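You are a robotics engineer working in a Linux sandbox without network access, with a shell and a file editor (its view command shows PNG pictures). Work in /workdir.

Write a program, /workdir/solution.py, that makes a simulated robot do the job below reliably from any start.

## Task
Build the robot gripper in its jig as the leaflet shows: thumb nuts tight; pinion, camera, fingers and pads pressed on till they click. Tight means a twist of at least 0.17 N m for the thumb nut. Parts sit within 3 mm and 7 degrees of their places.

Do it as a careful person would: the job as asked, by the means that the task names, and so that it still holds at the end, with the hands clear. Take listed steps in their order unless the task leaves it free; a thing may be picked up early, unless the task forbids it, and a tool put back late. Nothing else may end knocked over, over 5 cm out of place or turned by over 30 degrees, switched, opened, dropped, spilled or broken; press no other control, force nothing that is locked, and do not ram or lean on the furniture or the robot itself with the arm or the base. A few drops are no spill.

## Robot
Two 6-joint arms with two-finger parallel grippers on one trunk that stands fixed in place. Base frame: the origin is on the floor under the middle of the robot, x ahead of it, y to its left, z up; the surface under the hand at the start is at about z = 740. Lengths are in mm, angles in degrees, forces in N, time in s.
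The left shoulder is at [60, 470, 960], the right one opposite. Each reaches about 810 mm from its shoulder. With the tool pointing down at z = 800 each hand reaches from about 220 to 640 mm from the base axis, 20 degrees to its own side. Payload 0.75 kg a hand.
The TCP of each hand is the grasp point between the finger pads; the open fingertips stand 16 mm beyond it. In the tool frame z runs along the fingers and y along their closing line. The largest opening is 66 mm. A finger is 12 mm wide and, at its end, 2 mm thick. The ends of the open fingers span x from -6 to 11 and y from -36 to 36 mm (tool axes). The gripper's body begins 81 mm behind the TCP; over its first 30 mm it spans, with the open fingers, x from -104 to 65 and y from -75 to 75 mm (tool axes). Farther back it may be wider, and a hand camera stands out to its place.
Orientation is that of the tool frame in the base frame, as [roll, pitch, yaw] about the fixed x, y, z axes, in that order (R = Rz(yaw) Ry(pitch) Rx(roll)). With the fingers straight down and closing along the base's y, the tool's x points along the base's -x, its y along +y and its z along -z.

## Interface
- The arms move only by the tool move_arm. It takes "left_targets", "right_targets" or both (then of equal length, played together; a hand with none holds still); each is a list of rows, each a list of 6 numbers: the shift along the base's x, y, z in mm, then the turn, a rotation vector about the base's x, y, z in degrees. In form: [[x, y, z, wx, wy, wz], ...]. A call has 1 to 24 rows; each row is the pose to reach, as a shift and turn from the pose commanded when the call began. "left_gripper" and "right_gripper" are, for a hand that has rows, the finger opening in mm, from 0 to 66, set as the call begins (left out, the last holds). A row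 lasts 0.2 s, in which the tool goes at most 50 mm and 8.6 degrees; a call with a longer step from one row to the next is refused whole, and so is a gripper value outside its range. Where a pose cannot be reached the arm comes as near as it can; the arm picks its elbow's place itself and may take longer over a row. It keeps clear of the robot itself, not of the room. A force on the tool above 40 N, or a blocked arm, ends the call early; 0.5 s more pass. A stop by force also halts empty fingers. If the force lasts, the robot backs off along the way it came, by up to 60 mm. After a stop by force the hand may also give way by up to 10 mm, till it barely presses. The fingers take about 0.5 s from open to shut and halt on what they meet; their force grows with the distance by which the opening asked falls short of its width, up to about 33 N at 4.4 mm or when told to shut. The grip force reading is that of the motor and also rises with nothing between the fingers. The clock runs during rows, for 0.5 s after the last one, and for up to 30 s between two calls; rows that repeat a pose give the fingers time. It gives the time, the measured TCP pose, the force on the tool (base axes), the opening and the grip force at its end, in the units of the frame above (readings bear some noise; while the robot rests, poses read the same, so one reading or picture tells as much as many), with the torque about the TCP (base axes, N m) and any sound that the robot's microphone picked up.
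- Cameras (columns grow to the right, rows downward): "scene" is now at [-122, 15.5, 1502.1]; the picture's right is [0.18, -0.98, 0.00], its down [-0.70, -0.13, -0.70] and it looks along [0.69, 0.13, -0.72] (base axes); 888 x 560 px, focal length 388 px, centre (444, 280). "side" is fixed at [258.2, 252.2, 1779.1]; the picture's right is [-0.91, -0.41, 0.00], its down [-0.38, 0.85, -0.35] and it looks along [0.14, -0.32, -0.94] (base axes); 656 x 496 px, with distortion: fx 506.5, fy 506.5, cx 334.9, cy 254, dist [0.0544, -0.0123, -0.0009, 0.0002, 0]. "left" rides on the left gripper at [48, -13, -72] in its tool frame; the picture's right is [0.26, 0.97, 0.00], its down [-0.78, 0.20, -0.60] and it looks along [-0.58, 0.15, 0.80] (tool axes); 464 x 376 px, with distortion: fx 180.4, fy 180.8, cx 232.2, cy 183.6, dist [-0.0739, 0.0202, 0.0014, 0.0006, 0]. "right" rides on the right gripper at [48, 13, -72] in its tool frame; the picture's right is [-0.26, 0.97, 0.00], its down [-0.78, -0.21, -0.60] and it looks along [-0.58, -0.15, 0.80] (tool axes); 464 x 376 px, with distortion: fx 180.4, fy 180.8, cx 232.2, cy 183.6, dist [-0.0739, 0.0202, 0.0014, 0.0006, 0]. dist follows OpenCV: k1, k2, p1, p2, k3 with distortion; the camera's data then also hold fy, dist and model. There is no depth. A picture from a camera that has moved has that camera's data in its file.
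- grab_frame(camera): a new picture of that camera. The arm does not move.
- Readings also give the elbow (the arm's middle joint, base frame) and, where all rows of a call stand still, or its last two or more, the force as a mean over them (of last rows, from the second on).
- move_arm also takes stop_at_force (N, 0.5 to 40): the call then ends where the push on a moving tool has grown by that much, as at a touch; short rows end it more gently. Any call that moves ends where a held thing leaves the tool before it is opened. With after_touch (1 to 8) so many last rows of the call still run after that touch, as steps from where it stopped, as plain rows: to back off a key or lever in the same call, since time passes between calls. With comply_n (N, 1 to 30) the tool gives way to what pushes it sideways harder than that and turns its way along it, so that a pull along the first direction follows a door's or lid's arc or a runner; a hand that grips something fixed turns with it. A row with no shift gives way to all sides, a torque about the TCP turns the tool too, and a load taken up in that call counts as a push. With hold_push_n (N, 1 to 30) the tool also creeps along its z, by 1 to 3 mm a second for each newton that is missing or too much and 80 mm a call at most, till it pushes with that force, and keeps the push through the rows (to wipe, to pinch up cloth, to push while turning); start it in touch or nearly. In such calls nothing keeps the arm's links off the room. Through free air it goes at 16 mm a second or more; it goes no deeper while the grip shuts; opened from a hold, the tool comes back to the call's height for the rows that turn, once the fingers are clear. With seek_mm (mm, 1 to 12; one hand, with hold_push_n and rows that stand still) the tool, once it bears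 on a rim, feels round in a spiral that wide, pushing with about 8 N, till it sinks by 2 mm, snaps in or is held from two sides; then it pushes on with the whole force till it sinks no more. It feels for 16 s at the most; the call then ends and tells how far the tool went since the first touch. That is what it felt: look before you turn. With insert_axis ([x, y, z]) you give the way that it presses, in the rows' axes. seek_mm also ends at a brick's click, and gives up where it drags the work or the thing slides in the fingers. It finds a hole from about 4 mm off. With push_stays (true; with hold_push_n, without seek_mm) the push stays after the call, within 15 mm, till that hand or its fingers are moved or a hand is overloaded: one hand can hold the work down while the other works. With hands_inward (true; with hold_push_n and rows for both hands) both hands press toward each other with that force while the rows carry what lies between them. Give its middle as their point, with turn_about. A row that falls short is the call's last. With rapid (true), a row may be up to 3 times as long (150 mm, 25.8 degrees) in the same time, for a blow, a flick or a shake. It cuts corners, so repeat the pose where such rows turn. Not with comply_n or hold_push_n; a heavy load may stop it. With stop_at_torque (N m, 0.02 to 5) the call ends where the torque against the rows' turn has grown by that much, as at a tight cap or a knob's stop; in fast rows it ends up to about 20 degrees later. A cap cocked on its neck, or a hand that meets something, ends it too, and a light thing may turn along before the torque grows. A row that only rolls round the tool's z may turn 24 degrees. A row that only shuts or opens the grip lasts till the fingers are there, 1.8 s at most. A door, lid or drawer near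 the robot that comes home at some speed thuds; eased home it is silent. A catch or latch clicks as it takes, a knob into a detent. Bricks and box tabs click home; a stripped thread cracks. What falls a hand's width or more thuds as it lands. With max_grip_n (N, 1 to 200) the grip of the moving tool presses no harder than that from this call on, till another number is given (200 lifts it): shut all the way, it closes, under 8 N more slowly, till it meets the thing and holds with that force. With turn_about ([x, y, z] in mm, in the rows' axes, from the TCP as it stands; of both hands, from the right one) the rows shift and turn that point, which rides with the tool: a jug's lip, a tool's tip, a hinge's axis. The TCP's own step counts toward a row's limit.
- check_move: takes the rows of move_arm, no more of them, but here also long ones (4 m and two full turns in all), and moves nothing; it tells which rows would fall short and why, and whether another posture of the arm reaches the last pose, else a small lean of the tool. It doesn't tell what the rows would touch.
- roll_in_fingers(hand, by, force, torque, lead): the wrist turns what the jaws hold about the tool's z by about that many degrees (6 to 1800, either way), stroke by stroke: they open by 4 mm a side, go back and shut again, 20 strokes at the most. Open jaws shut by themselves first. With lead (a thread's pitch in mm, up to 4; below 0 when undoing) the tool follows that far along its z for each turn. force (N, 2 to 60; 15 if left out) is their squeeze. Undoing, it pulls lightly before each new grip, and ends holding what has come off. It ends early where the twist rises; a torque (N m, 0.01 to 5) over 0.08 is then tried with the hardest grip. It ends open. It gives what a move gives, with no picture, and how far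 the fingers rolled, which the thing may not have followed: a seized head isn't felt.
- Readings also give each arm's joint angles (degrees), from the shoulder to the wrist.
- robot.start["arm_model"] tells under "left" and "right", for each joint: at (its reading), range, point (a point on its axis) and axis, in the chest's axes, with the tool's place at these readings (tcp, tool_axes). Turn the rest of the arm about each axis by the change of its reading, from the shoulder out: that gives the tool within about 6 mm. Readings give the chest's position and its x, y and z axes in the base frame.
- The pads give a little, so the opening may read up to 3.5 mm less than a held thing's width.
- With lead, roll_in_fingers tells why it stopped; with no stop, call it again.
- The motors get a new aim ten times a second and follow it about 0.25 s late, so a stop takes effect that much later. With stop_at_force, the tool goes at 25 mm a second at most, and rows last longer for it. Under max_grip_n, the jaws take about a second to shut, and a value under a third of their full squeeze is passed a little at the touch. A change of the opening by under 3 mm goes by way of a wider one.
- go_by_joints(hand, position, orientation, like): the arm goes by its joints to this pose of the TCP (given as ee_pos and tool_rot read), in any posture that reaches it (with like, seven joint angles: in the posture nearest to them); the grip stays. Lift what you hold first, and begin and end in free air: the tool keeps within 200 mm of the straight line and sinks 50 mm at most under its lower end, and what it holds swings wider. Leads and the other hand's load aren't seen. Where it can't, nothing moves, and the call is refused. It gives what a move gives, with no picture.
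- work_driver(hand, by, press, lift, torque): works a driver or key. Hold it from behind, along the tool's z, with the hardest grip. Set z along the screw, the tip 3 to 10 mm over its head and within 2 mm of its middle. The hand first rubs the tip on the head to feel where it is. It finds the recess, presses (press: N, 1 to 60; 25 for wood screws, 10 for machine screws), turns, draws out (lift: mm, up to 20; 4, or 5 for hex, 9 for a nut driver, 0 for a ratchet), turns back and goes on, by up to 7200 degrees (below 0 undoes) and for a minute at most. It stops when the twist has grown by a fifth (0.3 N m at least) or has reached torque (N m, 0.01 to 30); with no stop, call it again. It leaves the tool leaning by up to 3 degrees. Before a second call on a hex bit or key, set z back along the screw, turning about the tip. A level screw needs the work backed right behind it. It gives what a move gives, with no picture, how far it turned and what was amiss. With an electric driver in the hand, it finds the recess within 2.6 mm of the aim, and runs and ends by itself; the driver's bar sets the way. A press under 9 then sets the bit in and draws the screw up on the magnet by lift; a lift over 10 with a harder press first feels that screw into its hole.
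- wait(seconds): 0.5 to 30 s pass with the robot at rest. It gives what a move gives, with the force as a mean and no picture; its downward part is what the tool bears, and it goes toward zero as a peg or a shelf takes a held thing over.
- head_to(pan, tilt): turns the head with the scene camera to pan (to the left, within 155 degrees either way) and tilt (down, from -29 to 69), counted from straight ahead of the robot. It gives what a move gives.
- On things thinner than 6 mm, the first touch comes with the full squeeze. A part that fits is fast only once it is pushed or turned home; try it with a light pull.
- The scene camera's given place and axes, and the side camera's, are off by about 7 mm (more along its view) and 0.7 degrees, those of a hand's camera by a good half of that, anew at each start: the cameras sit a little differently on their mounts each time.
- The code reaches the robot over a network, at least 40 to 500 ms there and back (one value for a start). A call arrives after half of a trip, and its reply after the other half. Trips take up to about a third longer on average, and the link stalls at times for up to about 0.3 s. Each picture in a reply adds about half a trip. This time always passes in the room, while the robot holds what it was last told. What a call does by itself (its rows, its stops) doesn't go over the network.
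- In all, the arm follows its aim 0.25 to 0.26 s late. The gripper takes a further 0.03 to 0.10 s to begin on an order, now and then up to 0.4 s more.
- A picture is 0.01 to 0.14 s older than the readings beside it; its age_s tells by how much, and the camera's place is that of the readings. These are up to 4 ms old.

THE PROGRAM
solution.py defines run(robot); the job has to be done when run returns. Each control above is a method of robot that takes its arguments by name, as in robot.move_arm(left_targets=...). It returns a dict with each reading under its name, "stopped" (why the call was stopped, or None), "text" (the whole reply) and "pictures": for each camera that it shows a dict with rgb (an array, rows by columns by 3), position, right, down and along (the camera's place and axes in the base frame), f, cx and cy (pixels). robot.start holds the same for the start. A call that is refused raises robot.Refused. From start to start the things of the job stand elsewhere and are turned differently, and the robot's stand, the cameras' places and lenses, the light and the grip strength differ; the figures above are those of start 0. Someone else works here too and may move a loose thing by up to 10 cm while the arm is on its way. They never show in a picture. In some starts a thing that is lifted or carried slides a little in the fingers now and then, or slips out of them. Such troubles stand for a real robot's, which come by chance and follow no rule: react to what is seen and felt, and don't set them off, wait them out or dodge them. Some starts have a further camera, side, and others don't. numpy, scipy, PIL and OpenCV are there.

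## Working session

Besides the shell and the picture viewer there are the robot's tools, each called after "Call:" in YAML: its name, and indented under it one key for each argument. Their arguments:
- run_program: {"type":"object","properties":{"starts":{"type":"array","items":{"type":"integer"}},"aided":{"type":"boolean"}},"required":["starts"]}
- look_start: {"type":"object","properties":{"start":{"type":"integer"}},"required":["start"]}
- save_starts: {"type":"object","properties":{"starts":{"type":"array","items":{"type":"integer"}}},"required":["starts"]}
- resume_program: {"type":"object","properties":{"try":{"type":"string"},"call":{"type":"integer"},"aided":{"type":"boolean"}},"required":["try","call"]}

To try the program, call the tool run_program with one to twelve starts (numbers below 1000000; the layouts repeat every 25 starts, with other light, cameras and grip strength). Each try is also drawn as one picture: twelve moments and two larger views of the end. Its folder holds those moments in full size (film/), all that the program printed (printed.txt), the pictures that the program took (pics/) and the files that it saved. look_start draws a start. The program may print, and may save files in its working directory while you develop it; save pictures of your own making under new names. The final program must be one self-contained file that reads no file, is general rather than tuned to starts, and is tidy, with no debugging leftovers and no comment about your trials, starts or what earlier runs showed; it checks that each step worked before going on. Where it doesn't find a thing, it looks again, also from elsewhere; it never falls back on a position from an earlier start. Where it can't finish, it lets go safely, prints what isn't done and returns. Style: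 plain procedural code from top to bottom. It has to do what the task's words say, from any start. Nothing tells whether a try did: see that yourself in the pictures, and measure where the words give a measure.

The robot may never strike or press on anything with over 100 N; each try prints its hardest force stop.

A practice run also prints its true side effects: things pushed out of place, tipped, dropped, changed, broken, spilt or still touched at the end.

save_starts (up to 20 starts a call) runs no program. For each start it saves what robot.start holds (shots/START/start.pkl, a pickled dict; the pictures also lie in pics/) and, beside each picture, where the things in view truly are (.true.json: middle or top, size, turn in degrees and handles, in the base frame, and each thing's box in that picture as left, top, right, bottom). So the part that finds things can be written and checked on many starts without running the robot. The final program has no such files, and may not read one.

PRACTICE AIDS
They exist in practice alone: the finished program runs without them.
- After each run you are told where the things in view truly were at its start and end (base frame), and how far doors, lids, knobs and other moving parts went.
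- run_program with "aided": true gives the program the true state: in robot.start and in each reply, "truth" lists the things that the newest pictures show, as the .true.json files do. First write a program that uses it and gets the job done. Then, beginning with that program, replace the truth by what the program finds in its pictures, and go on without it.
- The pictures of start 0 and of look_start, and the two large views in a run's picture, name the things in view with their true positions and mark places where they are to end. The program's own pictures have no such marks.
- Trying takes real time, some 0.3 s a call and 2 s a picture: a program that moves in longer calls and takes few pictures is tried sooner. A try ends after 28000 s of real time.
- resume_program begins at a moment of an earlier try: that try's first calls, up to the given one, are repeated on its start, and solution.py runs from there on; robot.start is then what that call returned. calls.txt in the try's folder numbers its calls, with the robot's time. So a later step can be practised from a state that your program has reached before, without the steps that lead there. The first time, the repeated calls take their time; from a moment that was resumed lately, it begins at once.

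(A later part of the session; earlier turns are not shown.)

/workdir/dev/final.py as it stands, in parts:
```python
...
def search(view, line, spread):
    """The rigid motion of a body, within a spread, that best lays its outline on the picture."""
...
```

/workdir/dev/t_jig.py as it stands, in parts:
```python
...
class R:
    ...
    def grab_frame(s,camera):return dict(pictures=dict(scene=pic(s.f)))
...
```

```bash
cd /workdir && cat dev/src/h_plan.py | grep -v "^\s*log"
```

```text
# ---------------------------------------------------------------- room for the hands

def limbs(arm, q, opening):
    """An arm's forearm, palm, fingers and load at some joint angles."""
    T, (_, places, axes) = pose_at(arm, q), chain(arm.hand, true_joints(arm, q, arm.torques))
    forearm = frame(places[2], np.c_[np.cross(axes[2], axes[3]), axes[2], axes[3]])
    pieces = [(shape_of("forearm"), forearm), (arm.palm.shape, T), (fingers_shape(round(max(opening, 0))), T)]
    pieces += [(arm.held.shape, T @ arm.held.local)] if arm.held else []
    return [Record(shape=shape, T=pose, halo=0.6) for shape, pose in pieces]


def gap_between(some, others, cap):
    return min(clearance(body.shape, body.T, others, cap) for body in some)


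def limbs_of_other(arm):
    other = other_arm(arm)
    return limbs(other, other.q, other.opening)


def obstacles(arm):
    """All that this arm's hand must keep clear of, but the table."""
    return [body for body in solid_bodies() if body not in (arm.tool, arm.palm, arm.held)] + [world.trunk]


def things_around(part):
    return [body for body in (world.jig, world.housing, world.leaflet, *world.parts) if body.known and body is not part]


def bottom_of(shape, T):
    return (shape.corners @ T[2, :3]).min() + T[2, 3]


def top_of(shape, T):
    return (shape.corners @ T[2, :3]).max() + T[2, 3]


def hand_room(arm, T, opening, bodies, cap):
    """The gap around a hand at a pose; its palm counts as a little larger than it is."""
    palm = min(clearance(arm.palm.shape, T, bodies, cap + 5), bottom_of(arm.palm.shape, T) - TABLE) - 5
    return min(palm, clearance(fingers_shape(round(opening)), T, bodies, cap))


def between(start, end):
    return np.linspace(start, end, int((abs(end - start) / [2.5, 2.5, 3, 7, 7, 14]).max()) + 2)


def way_is_clear(arm, start, end, opening, margin):
    bodies = obstacles(arm)
    for q in between(start, end):
        hand = limbs(arm, q, opening)[1:] + limbs(arm, q, arm.opening)[2:3]
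        if min(gap_between(hand, bodies, margin), *(bottom_of(limb.shape, limb.T) - TABLE for limb in hand)) < margin:
            return False
    return True


def passes_other_arm(arm, stations, opening, margin):
    """Whether a way keeps off the other arm. Near its ends it may come as close as these do."""
    others, way = limbs_of_other(arm), np.vstack([between(*leg) for leg in zip(stations, stations[1:])])
    room = np.array([gap_between(limbs(arm, q, max(opening, arm.opening)), others, margin) for q in way])
    steps = np.arange(len(way))
    return (room >= np.minimum(np.minimum(room[0] + steps, room[-1] + steps[::-1]) - 4, margin)).all()


def travel(arm, T, opening=None, rest=2):
    """Takes the tool to a pose: up, over by the lowest way that is clear, and down."""
    ends, goal, width = (arm.tool.T, T), joints_for(arm, T), arm.opening if opening is None else opening
    for margin, level in itertools.product((14, 6), np.arange(min(end[2, 3] for end in ends), TABLE + 340, 25)):
        start, end = (joints_near(arm, raised(pose, max(level - pose[2, 3], 0)), q).clip(*WAY_RANGE)
                      for pose, q in zip(ends, (arm.q, goal)))
        if (way_is_clear(arm, start, end, width, margin)
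                and passes_other_arm(arm, [arm.q, start, end, goal], width, margin + 14)):
            if level > ends[0][2, 3] + 3:
                go(arm, [start], rest=0, pace=0.6)
            return go(arm, [end] + [goal] * int(level > T[2, 3]), opening, rest, 0.8)
    raise NoWay(f"the {arm.hand} arm has no clear way")


def park(arm):
    """Takes a hand out of the way. If the other hand is empty and hems it in, that one goes first."""
    try:
        if distance(arm.tool.T, parking(arm)) > 40:
            travel(arm, parking(arm), rest=0)
    except NoWay:
        if other_arm(arm).held:
            raise
        for mover in (other_arm(arm), arm):
            travel(mover, parking(mover), rest=0)


def go_to_look(arm, T):
    """Takes an empty hand to a viewpoint, by way of its parking place if need be; tells whether it got there."""
    if T is None:
        return False
    for detour in (False, True):
        with contextlib.suppress(NoWay):
            if detour:
                park(arm)
            travel(arm, T, 66)
            return True
    return False


def strain(arm, poses):
    """How ill each of many tool poses suits an arm; infinite for those out of its reach."""
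    q = joints_for(arm, poses)
    _, shoulder, elbow, forearm, wrist, roll = np.moveaxis(q, -1, 0)
    beyond = [(shoulder - 57) / 6, (50 - elbow) / 14, (40 - elbow) / 2.5, (abs(forearm) - 145) / 20, (30 - wrist) / 12,
              (wrist - 105) / 12, (abs(roll) - 145) / 20, np.arccos(np.clip(-poses[..., 2, 2], -1, 1)) / DEG / 40]
    heel_corners = [(-106, y, z, 1) for y in (-22, 22) for z in (-95, -117)] + [(-23, y, -90, 1) for y in (-70, 70)]
    heel = poses @ np.array(heel_corners).T
    on_trunk = ((heel[..., 0, :] < 200) & (heel[..., 2, :] < 855)).any(-1)
    return np.where(within_limits(q) & ~on_trunk, np.square(np.maximum(beyond, 0)).sum(0), np.inf)


def frames(positions, rotations):
    poses = np.tile(np.eye(4), (len(positions), 1, 1))
    poses[:, :3, :3], poses[:, :3, 3] = rotations, positions
    return poses


def viewpoint(arm, points, spared, other_eyes, shunned=(), elevation=35):
    """A tool pose from which the hand's camera sees some points well, across the lines of sight of some other eyes."""
    middle, bodies, others = points.mean(0), obstacles(arm) + list(shunned), limbs_of_other(arm) + list(shunned)
    heading, lean, roll, away = np.array(list(itertools.product(
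        range(0, 360, 15), (0, 15, 30, 42, 54, 66), (0, 45, -45, 90, -90, 180), (50, 70, 100, 140)))).T
    R = leaning(heading, lean, roll)
    poses = frames(middle - R[:, :, 0] * 12 - R[:, :, 2] * away[:, None], R)
    cameras = poses @ arm.camera.local
    eyes = cameras[:, :3, 3]
    seen = (points - eyes[:, None]) @ cameras[:, :3, :3]
    sight = unit(eyes - middle)
    cost = 0.1 * strain(arm, poses) + away / 50 + ((np.arcsin(sight[:, 2]) / DEG - elevation) / 20) ** 2
    cost += abs(joints_for(arm, poses) - arm.q).max(1) / 250
    cost += 8 * (abs(seen[..., :2]) > seen[..., 2:] * [1.15, 0.9]).any(2).mean(1)
    cost += sum(3 * (sight @ unit(eye - middle)) ** 2 for eye in other_eyes)
    for outermost in ((3, -34, 16, 1), (3, 34, 16, 1), (0, -70, -81, 1), (0, 70, -81, 1)):
        spots = (poses @ outermost)[:, :3]
        cost[spots[:, 2] < TABLE + 28] = np.inf
        for body in bodies:
            near = np.linalg.norm(spots - apply(body.T, body.shape.middle), axis=1) < body.shape.radius + 24
            near &= np.isfinite(cost)
            cost[near] += np.where(gaps(body.shape, apply(inverse(body.T), spots[near])).min(1) < 24, np.inf, 0)
    screens = [body for body in bodies if body not in spared]
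    order = np.argsort(cost)[:min(np.isfinite(cost).sum(), 200)]
    for k in order:
        fingers = Record(shape=fingers_shape(66), T=poses[k], halo=0.6)
        cost[k] += 4 * (1 - unhidden(Record(T=cameras[k]), points, screens + [fingers]).mean())
    for k in order[np.argsort(cost[order])]:
        if all(hand_room(arm, T, 66, bodies, 16) >= 16
               and gap_between(limbs(arm, joints_for(arm, T), 66), others, 20) >= 20
               for T in (raised(poses[k], up) for up in (-4, 30, 70, 110))):
            return poses[k]
    return None


# ---------------------------------------------------------------- choosing grips
#
# A hand can only reach the jig with its fingers leaning. Where no one grip suits both the place
# of a part and its seat, the part is set down on the table and gripped anew, by either hand.

# Where the fingertips take a part: how far along its x, how far ahead and how high they are, the heading
# along which the jaws lie, the part's width there, and a drawback. Makeshift grips only bring it nearer.
MAKESHIFT = 4
SITES = {"battery": [(0, 0, 27, 90, 18, 0), (0, 0, 27, 0, 32, 0), (0, 0, 33.5, 90, 18, 9)],
         "controller": [(0, 0, 27, 90, 14, 0), (0, 0, 27, 0, 38, 0), (0, 0, 33.5, 90, 14, 9)],
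         "servo": [(0, 0, 27, 0, 20, 0), (0, 0, 27, 90, 40, 0), (0, 0, 33.5, 90, 40, 9)],
         "deck": [(0, 0, 2.5, 0, 58, 0), (-30, 0, 2.5, 0, 58, 2)],
         "cover": [(0, 0, 1.2, 0, 58, 0), (-30, 0, 1.2, 0, 58, 3),
                   *((0, 2, 6.6, way, 6, 4) for way in range(40, 141, 25))],
         "pinion": [(0, 0, 3, 0, 17, 0), (0, 3, 6, 0, 17, 4)],
         "roller": [(0, 2, 4.5, 0, 12, 0), (0, 3, 6.5, 0, 12, 4)],
         "spacer": [(0, 0, 4, 0, 16, 0), (0, 3, 7.5, 0, 16, 4)],
         "camera": [(0, 0, 4, 0, 24, 0), (0, 3, 8.5, 0, 24, 2), (0, 3, 14.4, 0, 15, 4)],
         "nut": [(0, 0, 13, 0, 24, 0), (0, 3, 16.5, 0, 24, 2)],
         "rack": [(0, 0, 18, way, 10, 0) for way in (0, 90)] + [(0, 2, 26, way, 10, 4) for way in (0, 90)],
         "finger": [(0, 0, 6, 0, 22, 0), (0, 0, 6, 90, 22, 0), (-1, 0, 22, 0, 21, 0),
                    (-4.7, 0, 49, 0, 16, 4), (-4.7, 0, 49, 90, 8, 4)],
         "pad": [(0, 0, 10, 0, 24, 0), (0, 0, 10, 90, 16, 0), (0, 1, 18, 0, 24, 2), (0, 1, 18, 90, 16, 2),
                 (0, 2, 13, 22, 26, 6), (0, 2, 13, 45, 26, 6), (0, 2, 13, 135, 26, 6), (0, 2, 13, 158, 26, 6)]}


@functools.cache
def grips_of(kind, upright):
    """Tool poses in a part's own frame, the width that each spans, and their drawbacks."""
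    most, grips = 60 if upright else 176, []
    for (x, ahead, z, heading, width, drawback), lean, roll in itertools.product(
            SITES[kind.split()[-1]], range(0 if kind in SYMMETRY else -most, most + 1, 4 if upright else 8), (0, 180)):
        R = leaning(heading, lean, roll)
        deeper = np.interp(abs(lean), [56, 80, 100, 124], [0, 2.5, 2.5, 0])
        tip = about(2, heading) @ [ahead * np.sign(lean), 0, z + 4.9 * abs(R[2, 0])] + [x, 0, 0]
        grips.append((frame(tip - R @ (TIP - deeper * UP), R), width, drawback))
    return [np.array(column) for column in zip(*grips)]


def stances(kind, T, step):
    """The poses that are the same as T for this part; a round part is turned by steps."""
    period = SYMMETRY.get(kind, 360)
    if period == 0 and abs(T[2, 2]) < 0.9:
        T, period = T @ standing(0, 0, 0, np.arctan2(T[2, 1], T[2, 0]) / DEG), 180
    return [T @ standing(0, 0, 0, yaw) for yaw in range(0, 360, period or step)]


def free_spots(part):
    """Places on the table with room around them."""
    taken = np.vstack([apply(body.T, body.shape.probes[::3])[:, :2] for body in [world.jig, *world.parts]
                       if body.known and body is not part])
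    spots = np.mgrid[300:580:20, -400:401:20].reshape(2, -1).T
    room = np.array([np.linalg.norm(taken - spot, axis=1).min() for spot in spots])
    chosen = []
    for k in np.argsort(abs(spots[:, 0] - 420) / 20 - room.clip(0, 75)):
        if room[k] > 35 and all(np.linalg.norm(spots[k] - spot) > 70 for spot in chosen):
            chosen.append(spots[k])
    return chosen


def opening_at(arm, part, T, width):
    """The widest useful opening with which the hand can come down on a part, and the room that is left then."""
    choices = []
    for spare in (12, 8, 5):
        room = min(hand_room(arm, raised(T, up), min(width + spare, 66), things_around(part), 8) for up in (0, 15, 35))
        choices.append((room - (12 - spare) / 4, min(width + spare, 66)))
        if room > 3:
            break
    return max(choices)[::-1]


def shortfall(arm, part, T, width):
    """How far above a part's seat the hand has to let go of it, and the room that it has there."""
    bodies = things_around(part)
    for short in [THREAD] if part.seat.fixing == "screw" else np.arange(0, part.seat.drop + 0.1, 1.5):
        room = min(hand_room(arm, raised(T, short + up), min(width + 4, 66), bodies, 2) for up in (0, 10, 25))
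        if room > 1:
            break
    return short, room


def crowding(arm, part, pose, T, width, group, daring=0.0):
    """What it costs that things are in the way of a grip at a part's place (group 0), its seat (1) or on the table."""
    if group == 1:
        short, room = shortfall(arm, part, T, width)
        return 0.2 * short + 4 * max(1 - room, 0) ** 2 if room > -1.5 else np.inf
    if group > 1 and clearance(part.shape, pose, things_around(part), 12) < 12:
        return np.inf
    fingers = fingers_shape(width + 5)
    if bottom_of(fingers, T) < TABLE + 0.3 or clearance(fingers, T, things_around(part), 1) < 0:
        return np.inf
    room = opening_at(arm, part, T, width)[1]
    return (8 - room) ** 2 / 12 + 6 * max(-room, 0) if room > -1 - daring else np.inf


def cheapest_route(cost, groups, goals):
    """The hops (arm, pose taken at, grip, pose left at) that lead from group 0 to one of some others."""
    firsts = np.flatnonzero(np.diff(groups, prepend=-1))
    left = np.where(np.isin(groups, goals), 0, np.inf).astype(np.float32)
    for _ in range(5):
        leaving = cost + left[:, None]
        taking = cost + leaving.min(1, keepdims=True) + 3
        before, left = left, np.minimum(left, np.minimum.reduceat(taking.min((0, 2)), firsts)[groups])
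        if left[0] == before[0] < np.inf:
            break
    route, group = [], 0
    while group not in goals and left[0] < np.inf:
        members = np.flatnonzero(groups == group)
        arm, member, hold = np.unravel_index(taking[:, members].argmin(), taking[:, members].shape)
        route.append((arm, members[member], hold, leaving[arm, :, hold].argmin()))
        group = groups[route[-1][3]]
    return route


def plan_hop(part, whim, away_from=None):
    """The first hop of the best way of a part to its seat, or away from another; whim leads to new and bolder ways."""
    upright = tilt_of(part.T) < 20
    holds, widths, drawbacks = grips_of(part.kind, upright)
    firm, drawbacks = drawbacks < MAKESHIFT, drawbacks + whim * RANDOM.random(len(holds))
    places = [part.T, seat_pose(part)]
    spots, rests = free_spots(part)[:24 if upright else 10], rests_of(part.kind)[:1 if upright else None]
    for spot, rest in itertools.product(spots, rests):
        period = max(SYMMETRY.get(part.kind, 360), 1) if abs(rest[2, 2]) > 0.99 else 360
        places += [standing(*spot, TABLE, yaw) @ rest for yaw in range(0, period, 15 if upright else 30)]
    groups, poses = map(np.array, zip(*[(k, T) for k, place in enumerate(places)
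                                        for T in stances(part.kind, place, 3 if whim and k == 0 else 10)]))
    least_steep = 0.48, 0.54, 0.54 if whim else 0.65
    cost = np.full((2, len(poses), len(holds)), np.inf, np.float32)
    for k, (group, pose) in enumerate(zip(groups, poses)):
        tools = pose @ holds
        level = (abs(tools[:, 2, 1]) < (0.1 if group else 0.35)) & (-tools[:, 2, 2] > least_steep[min(group, 2)])
        level &= firm | (group != 1)
        for side, arm in enumerate(world.arms):
            cost[side, k, level] = strain(arm, tools[level]) + drawbacks[level] + distance(pose, part.T) / 400
            if group == 1:
                for height, weight in ((part.seat.mouth + 15, 1.5), (-13, 0.1)):
                    cost[side, k, level] += weight * strain(arm, raised(pose, height) @ holds[level])
            if group == 1 and part.seat.fixing == "screw":
                turned = pose @ standing(0, 0, 0, -60) @ holds[level]
                wraps = abs(joints_for(arm, turned) - joints_for(arm, tools[level])).max(1, initial=0) > 170
                cost[side, k, level] += np.where(wraps, np.inf, strain(arm, turned))
    goals = [k for k, T in enumerate(places) if k > 1 and distance(T, away_from.T) > 170] if away_from else [1]
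    checked = set()
    while route := cheapest_route(cost, groups, goals):
        entries = {(side, k, hold) for side, start, hold, end in route for k in (start, end)} - checked
        if not entries:
            side, start, hold, end = route[0]
            spin = inverse(poses[end]) @ places[groups[end]]
            return Record(arm=world.arms[side], start=poses[start] @ spin, hold=inverse(spin) @ holds[hold],
                          width=widths[hold], goal=places[groups[end]], last=groups[end] == 1)
        for side, k, hold in entries:
            cost[side, k, hold] += crowding(world.arms[side], part, poses[k], poses[k] @ holds[hold], widths[hold],
                                            groups[k], min(2 * whim, 6))
        checked |= entries
    raise NoGrip(f"no grip brings the {part.kind} to its place")


def touch_points(part):
    """Points on a part's upper side, from its middle out to near its corners."""
    half = np.maximum(np.ptp(part.shape.corners, axis=0) / 2 - 9, 0)
    grid = list(itertools.product((-1, -0.7, 0, 0.7, 1), (-1, 0, 1), (-1, 0, 1)))
    inner = apply(part.T, part.shape.middle + np.unique(half * grid, axis=0))
    eye = part.T[:3, 3] + 2000 * UP
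    share = cast(part.shape, part.T, eye, inner)[0]
    return eye + share[np.isfinite(share), None] * (inner[np.isfinite(share)] - eye)


def plan_drag(part):
    """An arm, a tool pose with the shut fingertips on a part, and the shift by which they can draw it nearer."""
    bodies, drags = things_around(part), []
    for arm, point, lean in itertools.product(world.arms, touch_points(part), range(20, 56, 3)):
        heading = heading_to(arm, point)
        T = frame(point - leaning(heading, lean) @ (TIP + [5, 0, 0]), leaning(heading, lean))
        effort = strain(arm, T[None])[0] / 10 + np.linalg.norm(point - apply(part.T, part.shape.middle)) / 30
        if np.isfinite(effort) and all(hand_room(arm, raised(T, up), 0, bodies, 2) >= 2 for up in (0, 30, 60)):
            for swerve, length in itertools.product(range(-75, 76, 15), (60, 120, 180)):
                shift = about(2, heading + swerve) @ [-length, 0, 0]
                drags.append((effort - length * np.cos(swerve * DEG) / 30 + RANDOM.random(), arm, T, shift))
    for _, arm, T, shift in sorted(drags, key=lambda drag: drag[0]):
        if all(clearance(part.shape, moved @ part.T, bodies, 5) >= 5 and hand_room(arm, moved @ T, 0, bodies, 2) >= 2
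               and np.isfinite(strain(arm, (moved @ T)[None])[0])
               for moved in (frame(share * shift) for share in (1, 0.8, 0.6, 0.4, 0.2))):
            return arm, T, shift
    raise NoGrip(f"no hand reaches the {part.kind}")


# ---------------------------------------------------------------- the leaflet's steps
#
# Each part in its order: the part that guides it; its x, y, z and turn on that one; how high above
# this seat it meets its guide; how far it may slide down by itself; and how it is made fast.

STEPS = [("battery", "housing", (-50, 0, 4.5, 0), 31.5, 12, None),
         ("controller", "housing", (34, 0, 4.5, 0), 31.5, 12, None),
         ("servo", "housing", (-10, 0, 4.5, 0), 31.5, 12, None),
         ("deck", "housing", (0, 0, 36.6, 0), 43, 3, None),
         ("pinion", "servo", (10, 0, 44.4, 0), 10.5, 0, "click"),
         ("blue rack", "deck", (-37.9, 0, 11.5, 180), 4.8, 0, None),
         ("orange rack", "deck", (37.9, 0, 11.5, 0), 4.8, 0, None),
         ("spacer", "housing", (-72, 0, 48.2, 0), 31.4, 6, None),
         ("spacer", "housing", (72, 0, 48.2, 0), 31.4, 6, None),
         ("roller", "deck", (0, 23.95, 11.5, 0), 10.5, 6, None),
         ("roller", "deck", (0, -23.6, 11.5, 0), 10.5, 6, None),
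         ("cover", "housing", (0, 0, 61.2, 0), 19.2, 0, None),
         ("palm camera", "cover", (0, 0, 7, 0), 7.9, 0, "click"),
         ("thumb nut", "housing", (-72, 0, 68.5, 0), 11.1, 0, "screw"),
         ("thumb nut", "housing", (72, 0, 68.5, 0), 11.1, 0, "screw"),
         ("blue finger", "blue rack", (0, 0, 21, 0), 11.5, 0, "click"),
         ("orange finger", "orange rack", (0, 0, 21, 0), 11.5, 0, "click"),
         ("blue pad", "blue finger", (-4.7, 0, 40, 0), 19.2, 0, "click"),
         ("orange pad", "orange finger", (-4.7, 0, 40, 0), 19.2, 0, "click")]
PLATES = ("deck", "cover")
THREAD = 6.2


def seat_pose(part):
    return part.seat.base.T @ part.seat.local


def over_seat(part, height):
    return seat_pose(part) @ frame(height * UP)


def height_of(part):
    return (inverse(seat_pose(part)) @ part.T)[2, 3]


def lift_of(part):
    """How far the highest side of a part is above its seat."""
    return (apply(inverse(seat_pose(part)) @ part.T, part.shape.corners) - part.shape.corners)[:, 2].max()


def rack_under(part):
    """The rack on which a part rides, if any."""
    while part is not world.housing and not part.kind.endswith("rack"):
        part = part.seat.base
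    return None if part is world.housing else part


def place_of(part):
    return part.T if part is world.housing else place_of(part.seat.base) @ part.seat.local


def rack_error(part):
    """How far a part that rides on a rack has to go along the housing to be in its place."""
    return (place_of(part) - part.T)[:3, 3] @ world.housing.T[:3, 0] if rack_under(part) else 0.0
```

```bash
cd /workdir && cat dev/strip.py; ls runs/036_start223/pics | grep png | sed -n '1,3p'; grep -c grab_frame runs/036_start223/calls.txt; head -761 runs/036_start223/calls.txt | grep -c grab_frame; for r in 033_start52:1365:1395 033_start52:1440:1465 033_start54:1825:1850 033_start75:1815:1840 031_start8:2410:2440; do IFS=: read a b c <<< "$r"; echo "== $a"; dev/lg $a $b $((c+25)) | cut -c1-170; done
```

```text
"""strip.py RUN n0 n1 step : the program's own pictures"""
import sys,glob,re,cv2,numpy as np
d=glob.glob(f'/workdir/runs/{sys.argv[1]}')[0];n=lambda p:int(re.search(r'(\d+)_\w+\.png',p).group(1))
P=[p for p in sorted(glob.glob(d+'/pics/*.png'),key=n) if int(sys.argv[2])<=n(p)<=int(sys.argv[3])][::int(sys.argv[4])];print(len(P))
T=[cv2.putText(cv2.resize(cv2.imread(p),(232,188),interpolation=cv2.INTER_AREA),p.split('/')[-1][:-4],(3,14),0,.45,(0,255,255),1) for p in P]
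while len(T)%8:T.append(0*T[0])
cv2.imwrite('/tmp/m.png',np.vstack([np.hstack(T[i:i+8]) for i in range(0,len(T),8)]))
000_left.png
000_right.png
000_scene.png
1115
243
== 033_start52
[1371] PART cover 0.6 [653.92 246.33 740. ] 72 0 [(660, 248, 748, -108)]
[1371] hop left 6 lean 20 False [-21. 60. 52. 4. 48. -7.] [-52. 42. 87. 23. 35. -55.]
[1384] lowered 4 [ 1.2 -0.19 -1.35 -0.19 0.28 0.11]
[1387] in hand [-1. 0.3 1.32 -0.32 -0.49 0.58] 5.2
[1387] SOUND stopped in row 5 (left hand): the held thing left the tool; the commanded pose is now the measured one
[1390] TROUBLE the cover slipped out
[1400] PART cover 0.7 [657.67 245.63 740. ] 69 0 [(663, 248, 748, -111)]
[1400] hop left 6 lean 24 False [-25. 59. 55. 18. 45. 140.] [-55. 42. 89. 33. 36. 104.]
[1420] lowered 7 [-2.0 0.82 -1.42 0.09 1.19 -0.05]
== 033_start52
[1455] lowered 3 [-0.9 -1.49 -0.72 0.01 0.36 0.06]
[1458] in hand [ 1.2 2.3 1.45 0.49 0.14 -0.05] 57.4
[1458] SOUND stopped in row 5 (right hand): the held thing left the tool; the commanded pose is now the measured one
[1461] TROUBLE the cover slipped out
[1480] PART cover 0.7 [416.75 78.86 740. ] 60 0 [(423, 80, 748, -120)]
[1480] hop right 58 lean 28 True [ 58. 59. 57. -0. 34. -10.] [ 33. 57. 46. 23. 61. -72.]
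== 033_start54
[1841] lowered 5 [ 0.4 -0.13 -0.94 0.14 -0.11 -0.14]
[1845] in hand [ 0.2 0.66 1.13 0.13 -0.1 0.2 ] 57.4
[1845] SOUND stopped in row 5 (right hand): the held thing left the tool; the commanded pose is now the measured one
[1848] TROUBLE the cover slipped out
[1868] PART cover 0.7 [420.19 17.27 740. ] 90 0 [(418, 17, 748, -90)]
[1868] hop right 58 lean 36 True [ 46. 52. 75. 44. 36. -82.] [ 30. 57. 49. 34. 61. -79.]
== 033_start75
[1831] lowered 4 [-0.7 0.06 -0.94 0.42 0.86 0.15]
[1835] in hand [ 0.0 -0.46 -0.7 -1.03 -0.59 -0.08] 57.6
[1835] SOUND stopped in row 5 (left hand): the held thing left the tool; the commanded pose is now the measured one
[1838] TROUBLE the cover slipped out
[1852] PART cover 0.6 [641.93 213.75 740. ] 97 0 [(643, 208, 748, -83)]
[1852] hop left 58 lean 32 False [ -14. 67. 43. -36. 61. -100.] [ -42. 47. 84. -46. 33. -102.]
== 031_start8
[2418] lowered 4 [-0.2 1.15 -1.07 -1. 0.51 0.05]
[2422] in hand [ 1.0 0.61 1.14 0.98 -0.66 -0.18] 57.5
[2437] SOUND stopped in row 6 (right hand): the held thing left the tool; the commanded pose is now the measured one
[2439] TROUBLE the cover slipped out
[2461] PART cover 0.5 [434.21 -58.81 754.95] 78 163 [(429, -73, 748, -101)]
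[2461] hop right 58 lean 160 False [ 38. 52. 69. 32. 57. -55.] [ 46. 49. 72. 21. 45. -57.]
```

```bash
cd /workdir && cat dev/src/e_arms.py | grep -v "^\s*log" | sed -n '1,400p'
```

```text
# ---------------------------------------------------------------- moving the arms
#
# A joint sags under the arm's weight and sticks within a band about its aim, so each aim is
# set off by that much from the angle that is wanted. A push is asked for by a further offset.

SAG = np.array([0, 0.15, 0.15, 1.4, 0.5, 0])
BAND = np.array([0.17, 0.8, 0.42, 0.05, 0.17, 0.17])
STIFFNESS = np.array([43, 105, 200, 78, 37, 10]) * DEG
MOUNTS = {"left": frame((48.6, -12.8, -73.5), turn(-31.2, -24.0, 72.4)),
          "right": frame((48.6, 12.8, -73.5), turn(-25.7, -33.4, 100.8))}
TIP = np.array([3.3, 0, 15.8])


def read_pose(hand):
    rotation = Rotation.from_euler("xyz", world.reply[hand + "_tool_rot"], degrees=True)
    return frame(world.reply[hand + "_ee_pos"], rotation.as_matrix())


def sharpened(hand, q, T):
    """Joint angles near q that agree with the finer reading of the tool's pose."""
    rough = chain(hand, q)[0]
    J = jacobian(hand, q, rough[:3, 3])
    return q + np.linalg.solve(J.T @ J + np.eye(6), J.T @ offset(rough, T))


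def read_joints(hand):
    return sharpened(hand, np.delete(world.reply[hand + "_joint angles"], 2) * JOINT_SIGNS[hand], read_pose(hand))


def add_arm(hand):
    q = read_joints(hand)
    arm = Record(hand=hand, side=np.sign(SHOULDERS[hand][1]), q=q, torques=weight_torques(hand, q), errors=np.zeros(15),
                 slot=new_slot(ARM_ERRORS), aim=q, aim_lost=True, opening=66.0, held=None,
                 mount=inverse(read_pose(hand)) @ make_view(world.reply["pictures"][hand]).T)
    world.arms.append(arm)
    arm.tool = add_body("hand", arm, np.eye(4), DRIFT)
    arm.palm = add_body(hand + " palm", arm.tool, np.eye(4), np.zeros(6))
    arm.camera = add_body("camera", arm.tool, MOUNTS[hand], [3.2, 3.2, 3.8, 0.4, 0.4, 0.4])
    arm.tool.shape, arm.tool.halo, arm.palm.halo = fingers_shape(66), 0.6, 3.0


def other_arm(arm):
    return world.arms[arm is world.arms[0]]


def take_reply(reply):
    world.reply = reply
    world.heard += reply["text"]
    for arm in world.arms:
        q = read_joints(arm.hand)
        moved = offset(chain(arm.hand, arm.q)[0], chain(arm.hand, q)[0])
        stray(arm.tool, np.eye(4), DRIFT, 0.999 * np.exp(-np.linalg.norm(moved / [250, 250, 250, 50, 50, 50])))
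        arm.q, arm.torques, arm.opening = q, weight_torques(arm.hand, q), reply[arm.hand + "_opening"]
        arm.tool.shape = fingers_shape(max(round(arm.opening), 0))
    refresh()


def reset_aim(arm):
    """Sets the commanded pose anew, to one that keeps the arm where it is."""
    q = aim_for(arm, arm.q, 0).clip(*AIM_RANGE)
    T = chain(arm.hand, q)[0]
    try:
        take_reply(world.robot.go_by_joints(
            hand=arm.hand, position=T[:3, 3].tolist(), like=np.insert(q * JOINT_SIGNS[arm.hand], 2, 0).tolist(),
            orientation=Rotation.from_matrix(T[:3, :3]).as_euler("xyz", degrees=True).tolist()))
        arm.aim, arm.aim_lost = q, bool(world.reply["stopped"])
    except world.robot.Refused:
        arm.aim_lost = True


def check_loads():
    for arm in world.arms:
        if arm.held and (abs(arm.opening - arm.width) > 4.2 or "left the tool" in world.reply["text"]):
            part, arm.held = arm.held, None
            suppose(part, world.table, standing(*part.T[:2, 3], TABLE, yaw_of(part.T)), np.zeros(6))
            raise Trouble(f"the {part.kind} slipped out")


def drive(arm, aims, opening=None, rest=0, pace=1.0, **options):
    """Takes the arm's aim through a list of joint angles; tells whether it went all the way."""
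    if arm.aim_lost:
        reset_aim(arm)
    path = [arm.aim]
    for aim in aims:
        start, aim = path[-1], np.clip(aim, *AIM_RANGE)
        rates = [jacobian(arm.hand, q, chain(arm.hand, q)[1][3]) @ (aim - start) for q in np.linspace(start, aim, 5)]
        rows = max((np.linalg.norm(np.reshape(rates, (-1, 2, 3)), axis=2) / [46, 8]).max(), abs(aim - start).max() / 14)
        count = int(rows / pace) + 1
        path += list(np.linspace(start, aim, count + 1)[1:])
    path = path[1:] + path[-1:] * rest
    if opening is not None:
        options[arm.hand + "_gripper"] = float(np.clip(opening, 0, 66))
    for first in range(0, len(path), 24):
        begin = chain(arm.hand, arm.aim)[0]
        options[arm.hand + "_targets"] = [offset(begin, chain(arm.hand, q)[0]).tolist() for q in path[first:first + 24]]
        take_reply(world.robot.move_arm(**options))
        short = bool(world.reply["stopped"]) or "out of reach" in world.reply["text"]
        arm.aim, arm.aim_lost = arm.q if short else path[first:first + 24][-1], short or arm.aim_lost
        other_arm(arm).aim_lost |= bool(world.reply["stopped"])
        check_loads()
        if short:
            return False
    return True


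def joints_for(arm, T):
    """The joint readings at which the tool truly has a pose, or each of many."""
    q = solve_joints(arm.hand, T @ inverse(arm.tool.local), LINKS + arm.errors[12:])
    return q - arm.errors[:6] - arm.errors[6:12] * (weight_torques(arm.hand, q) if q.ndim == 1 else arm.torques)


def joints_near(arm, T, q):
    return q + wrap(joints_for(arm, T) - q)


def pose_at(arm, q):
    return chain(arm.hand, true_joints(arm, q, arm.torques), LINKS + arm.errors[12:])[0] @ arm.tool.local


def aim_for(arm, q, way):
    """The aim that brings the joints to q when they arrive moving that way (-1 to 1)."""
    return q - weight_torques(arm.hand, q) * SAG + BAND * way


def aim_at(arm, T, near):
    return near + wrap(solve_joints(arm.hand, T) - near)


def aims_through(arm, stations):
    """The aims that take the joints through a list of angles in free air."""
    aims, last, way = [], arm.q, None
    for q in stations:
        before, way = way, np.clip((q - last) / 0.04, -1, 1)
        if before is None or abs(way - before) @ BAND > 0.5:
            aims.append(aim_for(arm, last, 0.8 * way))
        aims.append(aim_for(arm, q, way))
        last = q

    # A turn of under half a degree is ignored unless it comes by way of a larger one.
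    before, after = (chain(arm.hand, aim)[0] for aim in aims[-2:])
    if np.linalg.norm(offset(before, after)[3:]) < 0.6:
        turned = aim_at(arm, frame(before[:3, 3], after[:3, :3]), aims[-1])
        aims[-2:-1] = [turned - [0, 0, 0, 0, 0, np.copysign(1.1, way[5])], turned]
    return aims


def go(arm, stations, opening=None, rest=2, pace=1.0):
    """Takes the joints through a list of angles. After a halt that no obstacle caused, it goes on from there."""
    for _ in range(3):
        if drive(arm, aims_through(arm, stations), opening, rest, pace):
            return
        if world.reply["stopped"] and "left the tool" not in world.reply["text"]:
            break
        stations = stations[max(np.argmin([abs(q - arm.q).max() for q in stations]) - 1, 0):]
    raise Trouble(f"the {arm.hand} arm was stopped on its way")


def glide(arm, poses, opening=None, rest=2, pace=0.3):
    """Takes the tool through poses close by."""
    go(arm, [joints_near(arm, T, arm.q) for T in poses], opening, rest, pace)


def sink(arm, step, further=0.0):
    """Goes on down by a step, mending small errors on the way. The aim does not turn, as every turn adds scatter."""
    T, places, axes = chain(arm.hand, arm.q)
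    outward = np.cross(axes[1], UP)
    slack = (arm.q[0] - arm.aim[0] + BAND[0] * np.clip(step @ axes[1] / 0.3, -1, 1)) * DEG
    sideways = step @ axes[1] + slack * (apply(T, TIP) - places[0]) @ outward
    limit = abs(step[2]) / 6
    shift = sideways * axes[1] + np.clip(step @ outward, -limit, limit) * outward + step[2] * UP
    T = nudged(chain(arm.hand, arm.aim)[0], np.r_[shift, 0, 0, 0])
    aims = [aim_at(arm, raised(T, -depth), arm.aim) for depth in np.arange(0, further + 0.1, 1.25)]
    if not drive(arm, aims, rest=1, pace=0.1):
        raise Trouble(f"the {arm.hand} arm was stopped in a small step")


def push_offset(arm, point, force):
    """The offset of the aims at which a point on the tool bears down with a force."""
    return jacobian(arm.hand, arm.q, point)[2] * -force / 1000 / DEG / STIFFNESS


def relax(arm):
    """Takes a hard push out of the aims. A light one stays, so that the hand does not spring back."""
    still = aim_for(arm, arm.q, 0)
    aim = arm.aim.clip(still - BAND, still + BAND)
    if distance(chain(arm.hand, aim)[0], chain(arm.hand, arm.aim)[0]) > 5:
        drive(arm, [aim + push_offset(arm, arm.tool.T[:3, 3], 0.5)], rest=1, pace=0.6)


def grip(arm, opening, squeeze=200.0):
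    for _ in range(2):
        if drive(arm, [arm.aim], opening, rest=3, max_grip_n=squeeze):
            break


def leaning(heading, lean, roll=0.0):
    """The tool's axes when its fingers point down and by lean toward a heading."""
    return about(2, heading) @ about(1, -np.asarray(lean)) @ np.diag([-1.0, 1, -1]) @ about(2, roll)


def heading_to(arm, point):
    return np.arctan2(point[1] - SHOULDERS[arm.hand][1], point[0] - SHOULDERS[arm.hand][0]) / DEG


def within_limits(q):
    return ((q > JOINT_LOW) & (q < JOINT_HIGH)).all(-1)


def parking(arm):
    return frame((330, 400 * arm.side, 980), leaning(-15 * arm.side, 10))
```

```bash
cd /workdir && python - <<'E'
import glob,re,cv2,numpy as np
d='runs/036_start223';n=lambda p:int(re.search(r'(\d+)_\w+\.png',p).group(1))
P=[p for p in sorted(glob.glob(d+'/pics/*.png'),key=n) if 236<=n(p)<=247]
T=[cv2.putText(cv2.imread(p),p.split('/')[-1][:-4],(3,14),0,.45,(0,255,255),1) for p in P]
cv2.imwrite('/tmp/m.png',np.vstack([np.hstack(T[i:i+4]) for i in range(0,12,4)]))
E
```

```text
Traceback (most recent call last):
  File "<stdin>", line 5, in <module>
ValueError: need at least one array to concatenate
```

View /tmp/m.png

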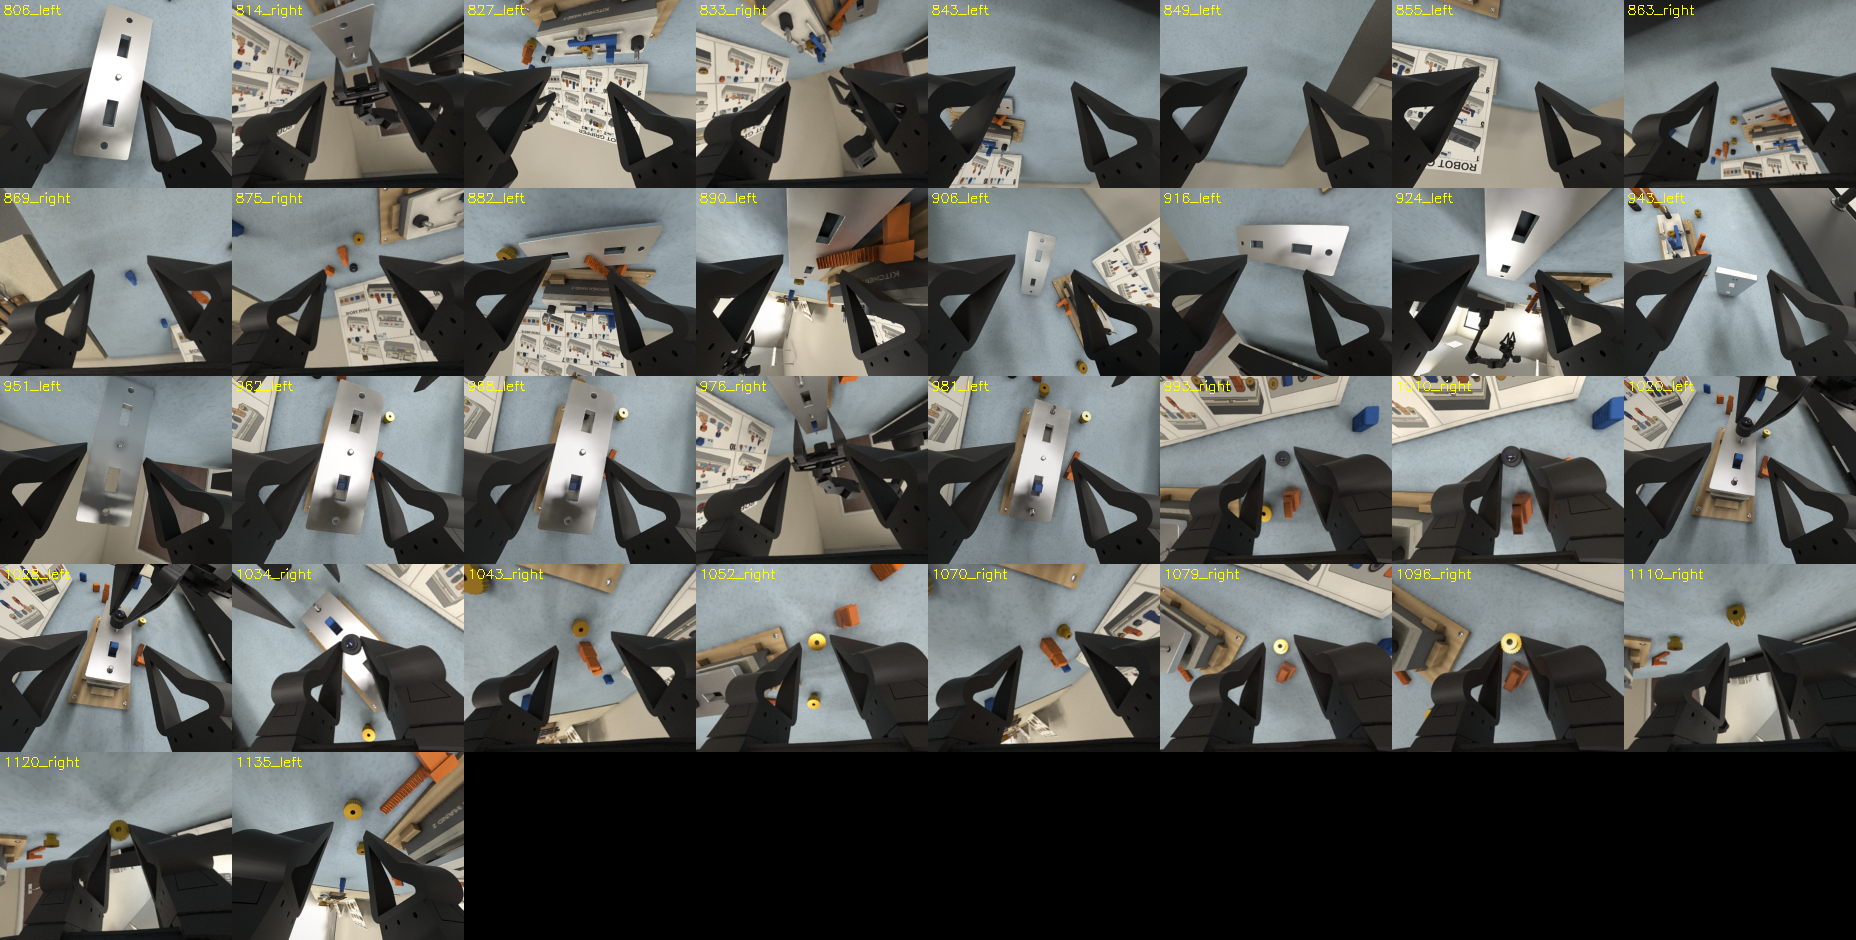

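```bash
cd /workdir && python - <<'E'
import glob,re,cv2,numpy as np
d='runs/036_start223';n=lambda p:int(re.search(r'(\d+)_\w+\.png',p).group(1))
P=[p for p in sorted(glob.glob(d+'/pics/*.png'),key=n) if 806<=n(p)<=834]
T=[cv2.putText(cv2.imread(p),p.split('/')[-1][:-4],(3,14),0,.45,(0,255,255),1) for p in P][:12]
while len(T)%4:T.append(0*T[0])
cv2.imwrite('/tmp/m.png',np.vstack([np.hstack(T[i:i+4]) for i in range(0,len(T),4)]))
E
```

```text
(no output)
```

View /tmp/m.png

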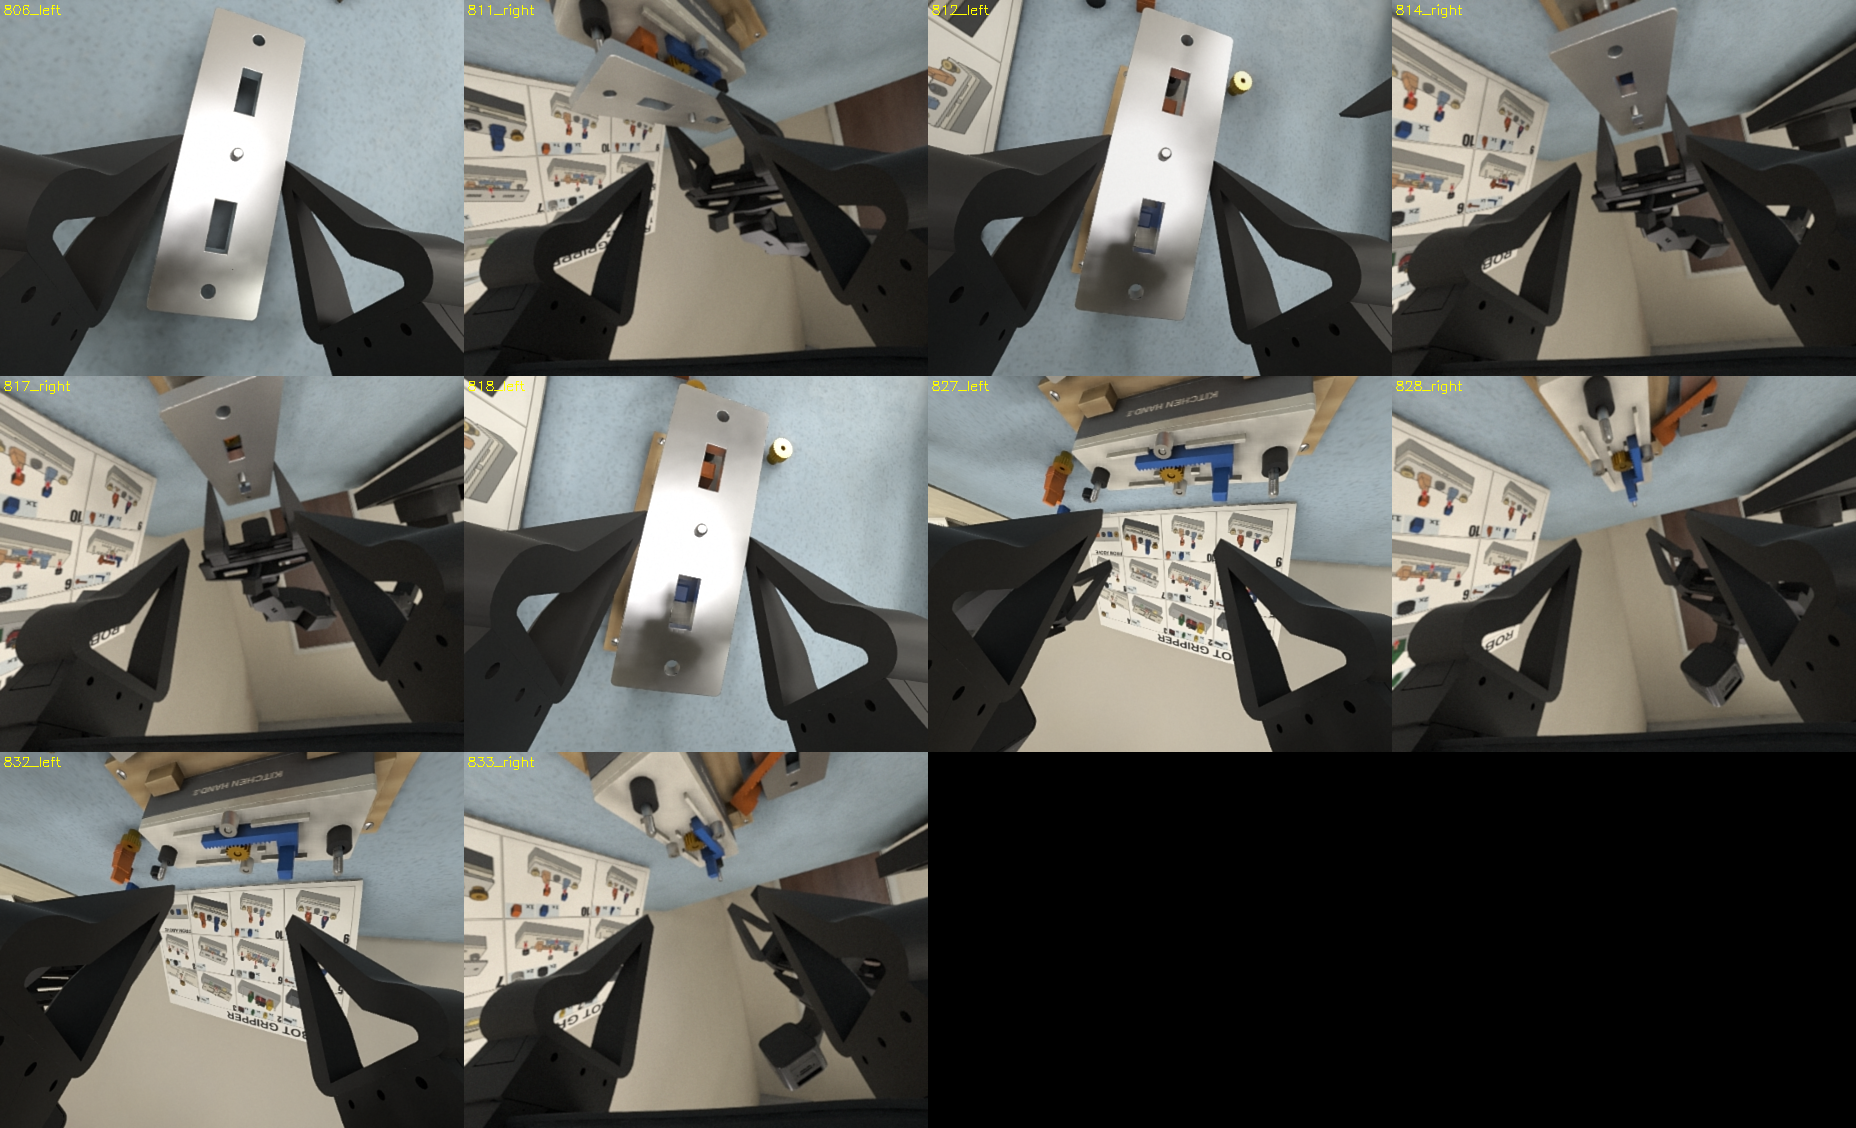

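```bash
cd /workdir && cat > solution.py <<'E'
def run(robot):
    t=robot.start['text'].splitlines()
    print([l for l in t if l.startswith(('left_','stopped','heard','time'))], t[-2:])
    for c in ('left','right','scene'):
        r=robot.grab_frame(camera=c)
        print([(x['name'],x.get('middle')) for x in r.get('truth',[]) if 'cover' in x['name'] and 'spacer' not in x['name'] or 'rack' in x['name']])
E
```

```text
(no output)
```

Call:
resume_program:
  try: "036_start223"
  call: 762
  aided: true

```text
start 223: the program ran to its end; ended at 1331 s after 3 calls; force stops 0; side effects: none; picture: runs/038_start223/film.png
truly, at the start (base frame, mm): servo motor middle [389.0, 113.0, 767.0], turned -94.0 degrees; motor controller middle [335.0, 206.0, 760.0], turned -105.0 degrees; battery pack middle [440.0, 386.0, 760.0], turned -116.0 degrees; guide deck middle [555.0, 333.0, 751.0], turned -78.0 degrees; slotted cover middle [697.0, 338.0, 748.0], turned -99.0 degrees; orange rack bar middle [346.0, -70.0, 757.0], turned -120.0 degrees; steel roller middle [458.0, -46.0, 745.0], turned -62.0 degrees; cover spacer middle [505.0, -181.0, 746.0], turned -107.0 degrees; blue rack bar middle [340.0, -262.0, 757.0], turned -86.0 degrees; steel roller middle [442.0, -195.0, 745.0], turned -105.0 degrees; cover spacer middle [486.0, -295.0, 746.0], turned -69.0 degrees; brass pinion middle [361.0, 463.0, 745.0], turned -109.0 degrees; thumb nut middle [468.0, -98.0, 751.0], turned -68.0 degrees; thumb nut middle [577.0, -130.0, 751.0], turned -76.0 degrees; palm camera middle [659.0, -159.0, 749.0], turned -79.0 degrees; orange finger middle [600.0, -173.0, 770.0], turned -85.0 degrees
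truly, at the end (base frame, mm): servo motor middle [555.0, 45.0, 779.0], turned -90.0 degrees; motor controller middle [556.0, 0.0, 772.0], turned 90.0 degrees; battery pack middle [556.0, 85.0, 772.0], turned 88.0 degrees; guide deck middle [556.0, 35.0, 795.0], turned -90.0 degrees; slotted cover middle [460.0, 25.0, 748.0], turned -83.0 degrees; orange rack bar middle [480.0, 60.0, 756.0], turned 46.0 degrees; steel roller middle [532.0, 35.0, 801.0], turned 14.0 degrees; cover spacer middle [555.0, 107.0, 802.0], turned -38.0 degrees; blue rack bar middle [550.0, 45.0, 813.0], turned 90.0 degrees; steel roller middle [579.0, 35.0, 801.0], turned -81.0 degrees; cover spacer middle [556.0, -37.0, 802.0], turned -179.0 degrees; brass pinion middle [555.0, 35.0, 802.0], turned 127.0 degrees; thumb nut middle [468.0, -98.0, 751.0], turned -68.0 degrees; thumb nut middle [577.0, -130.0, 751.0], turned -76.0 degrees; palm camera middle [659.0, -159.0, 749.0], turned -79.0 degrees; orange finger middle [600.0, -173.0, 770.0], turned -85.0 degrees
['time_s: 1330.7', 'left_ee_pos: [554.5, 47.6, 853.7]', 'left_tool_rot: [-178.4, -40.5, -90.7]', 'left_force: [1.1, -1.2, -0.6]', 'left_mean force: [-1.63, 0.82, 3.08]', 'left_ft_torque: [0.08, -0.11, 0.0]', 'left_opening: 0.0', 'left_grasp_force: 23.1', 'left_joint angles: [30.8, 55.5, 0.0, 49.1, 40.3, 58.0, 104.0]', 'left_elbow: [301.2, 326.0, 1080.9]', 'stopped in row 10 (left hand): the held thing left the tool; the commanded pose is now the measured one'] ['head pan, tilt: [-4.4, 50.0]', 'stopped in row 10 (left hand): the held thing left the tool; the commanded pose is now the measured one']
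[('slotted cover', None), ('orange rack bar', None), ('blue rack bar', None)]
[('slotted cover', None), ('orange rack bar', None), ('blue rack bar', None)]
[('slotted cover', None), ('orange rack bar', None), ('blue rack bar', None)]
```

```bash
cd /workdir && cp solution.py dev/exp_peek.py && cp dev/final_036.py solution.py; ls runs/038*/pics
```

```text
821_left.json
821_left.png
822_right.json
822_right.png
823_scene.json
823_scene.png
```

```bash
cd /workdir && cat > dev/exp_peek.py <<'E'
def run(robot):
    rows=[[0,0,z,0,0,0] for z in (0,2,8,14,17,17,16,12,9,9,9,9,9,9)]
    for k in range(2):
        r=robot.move_arm(left_targets=rows,left_gripper=OPEN)
        print(r['left_ee_pos'],r['left_opening'],r['left_grasp_force'],r['stopped'])
        if r['stopped']:break
        r=robot.move_arm(left_targets=[[0,0,-9,0,0,0]]*3)
    robot.wait(seconds=1)
    for c in ('left','right'):robot.grab_frame(camera=c)
OPEN=0
E
cp dev/exp_peek.py solution.py
```

```text
(no output)
```

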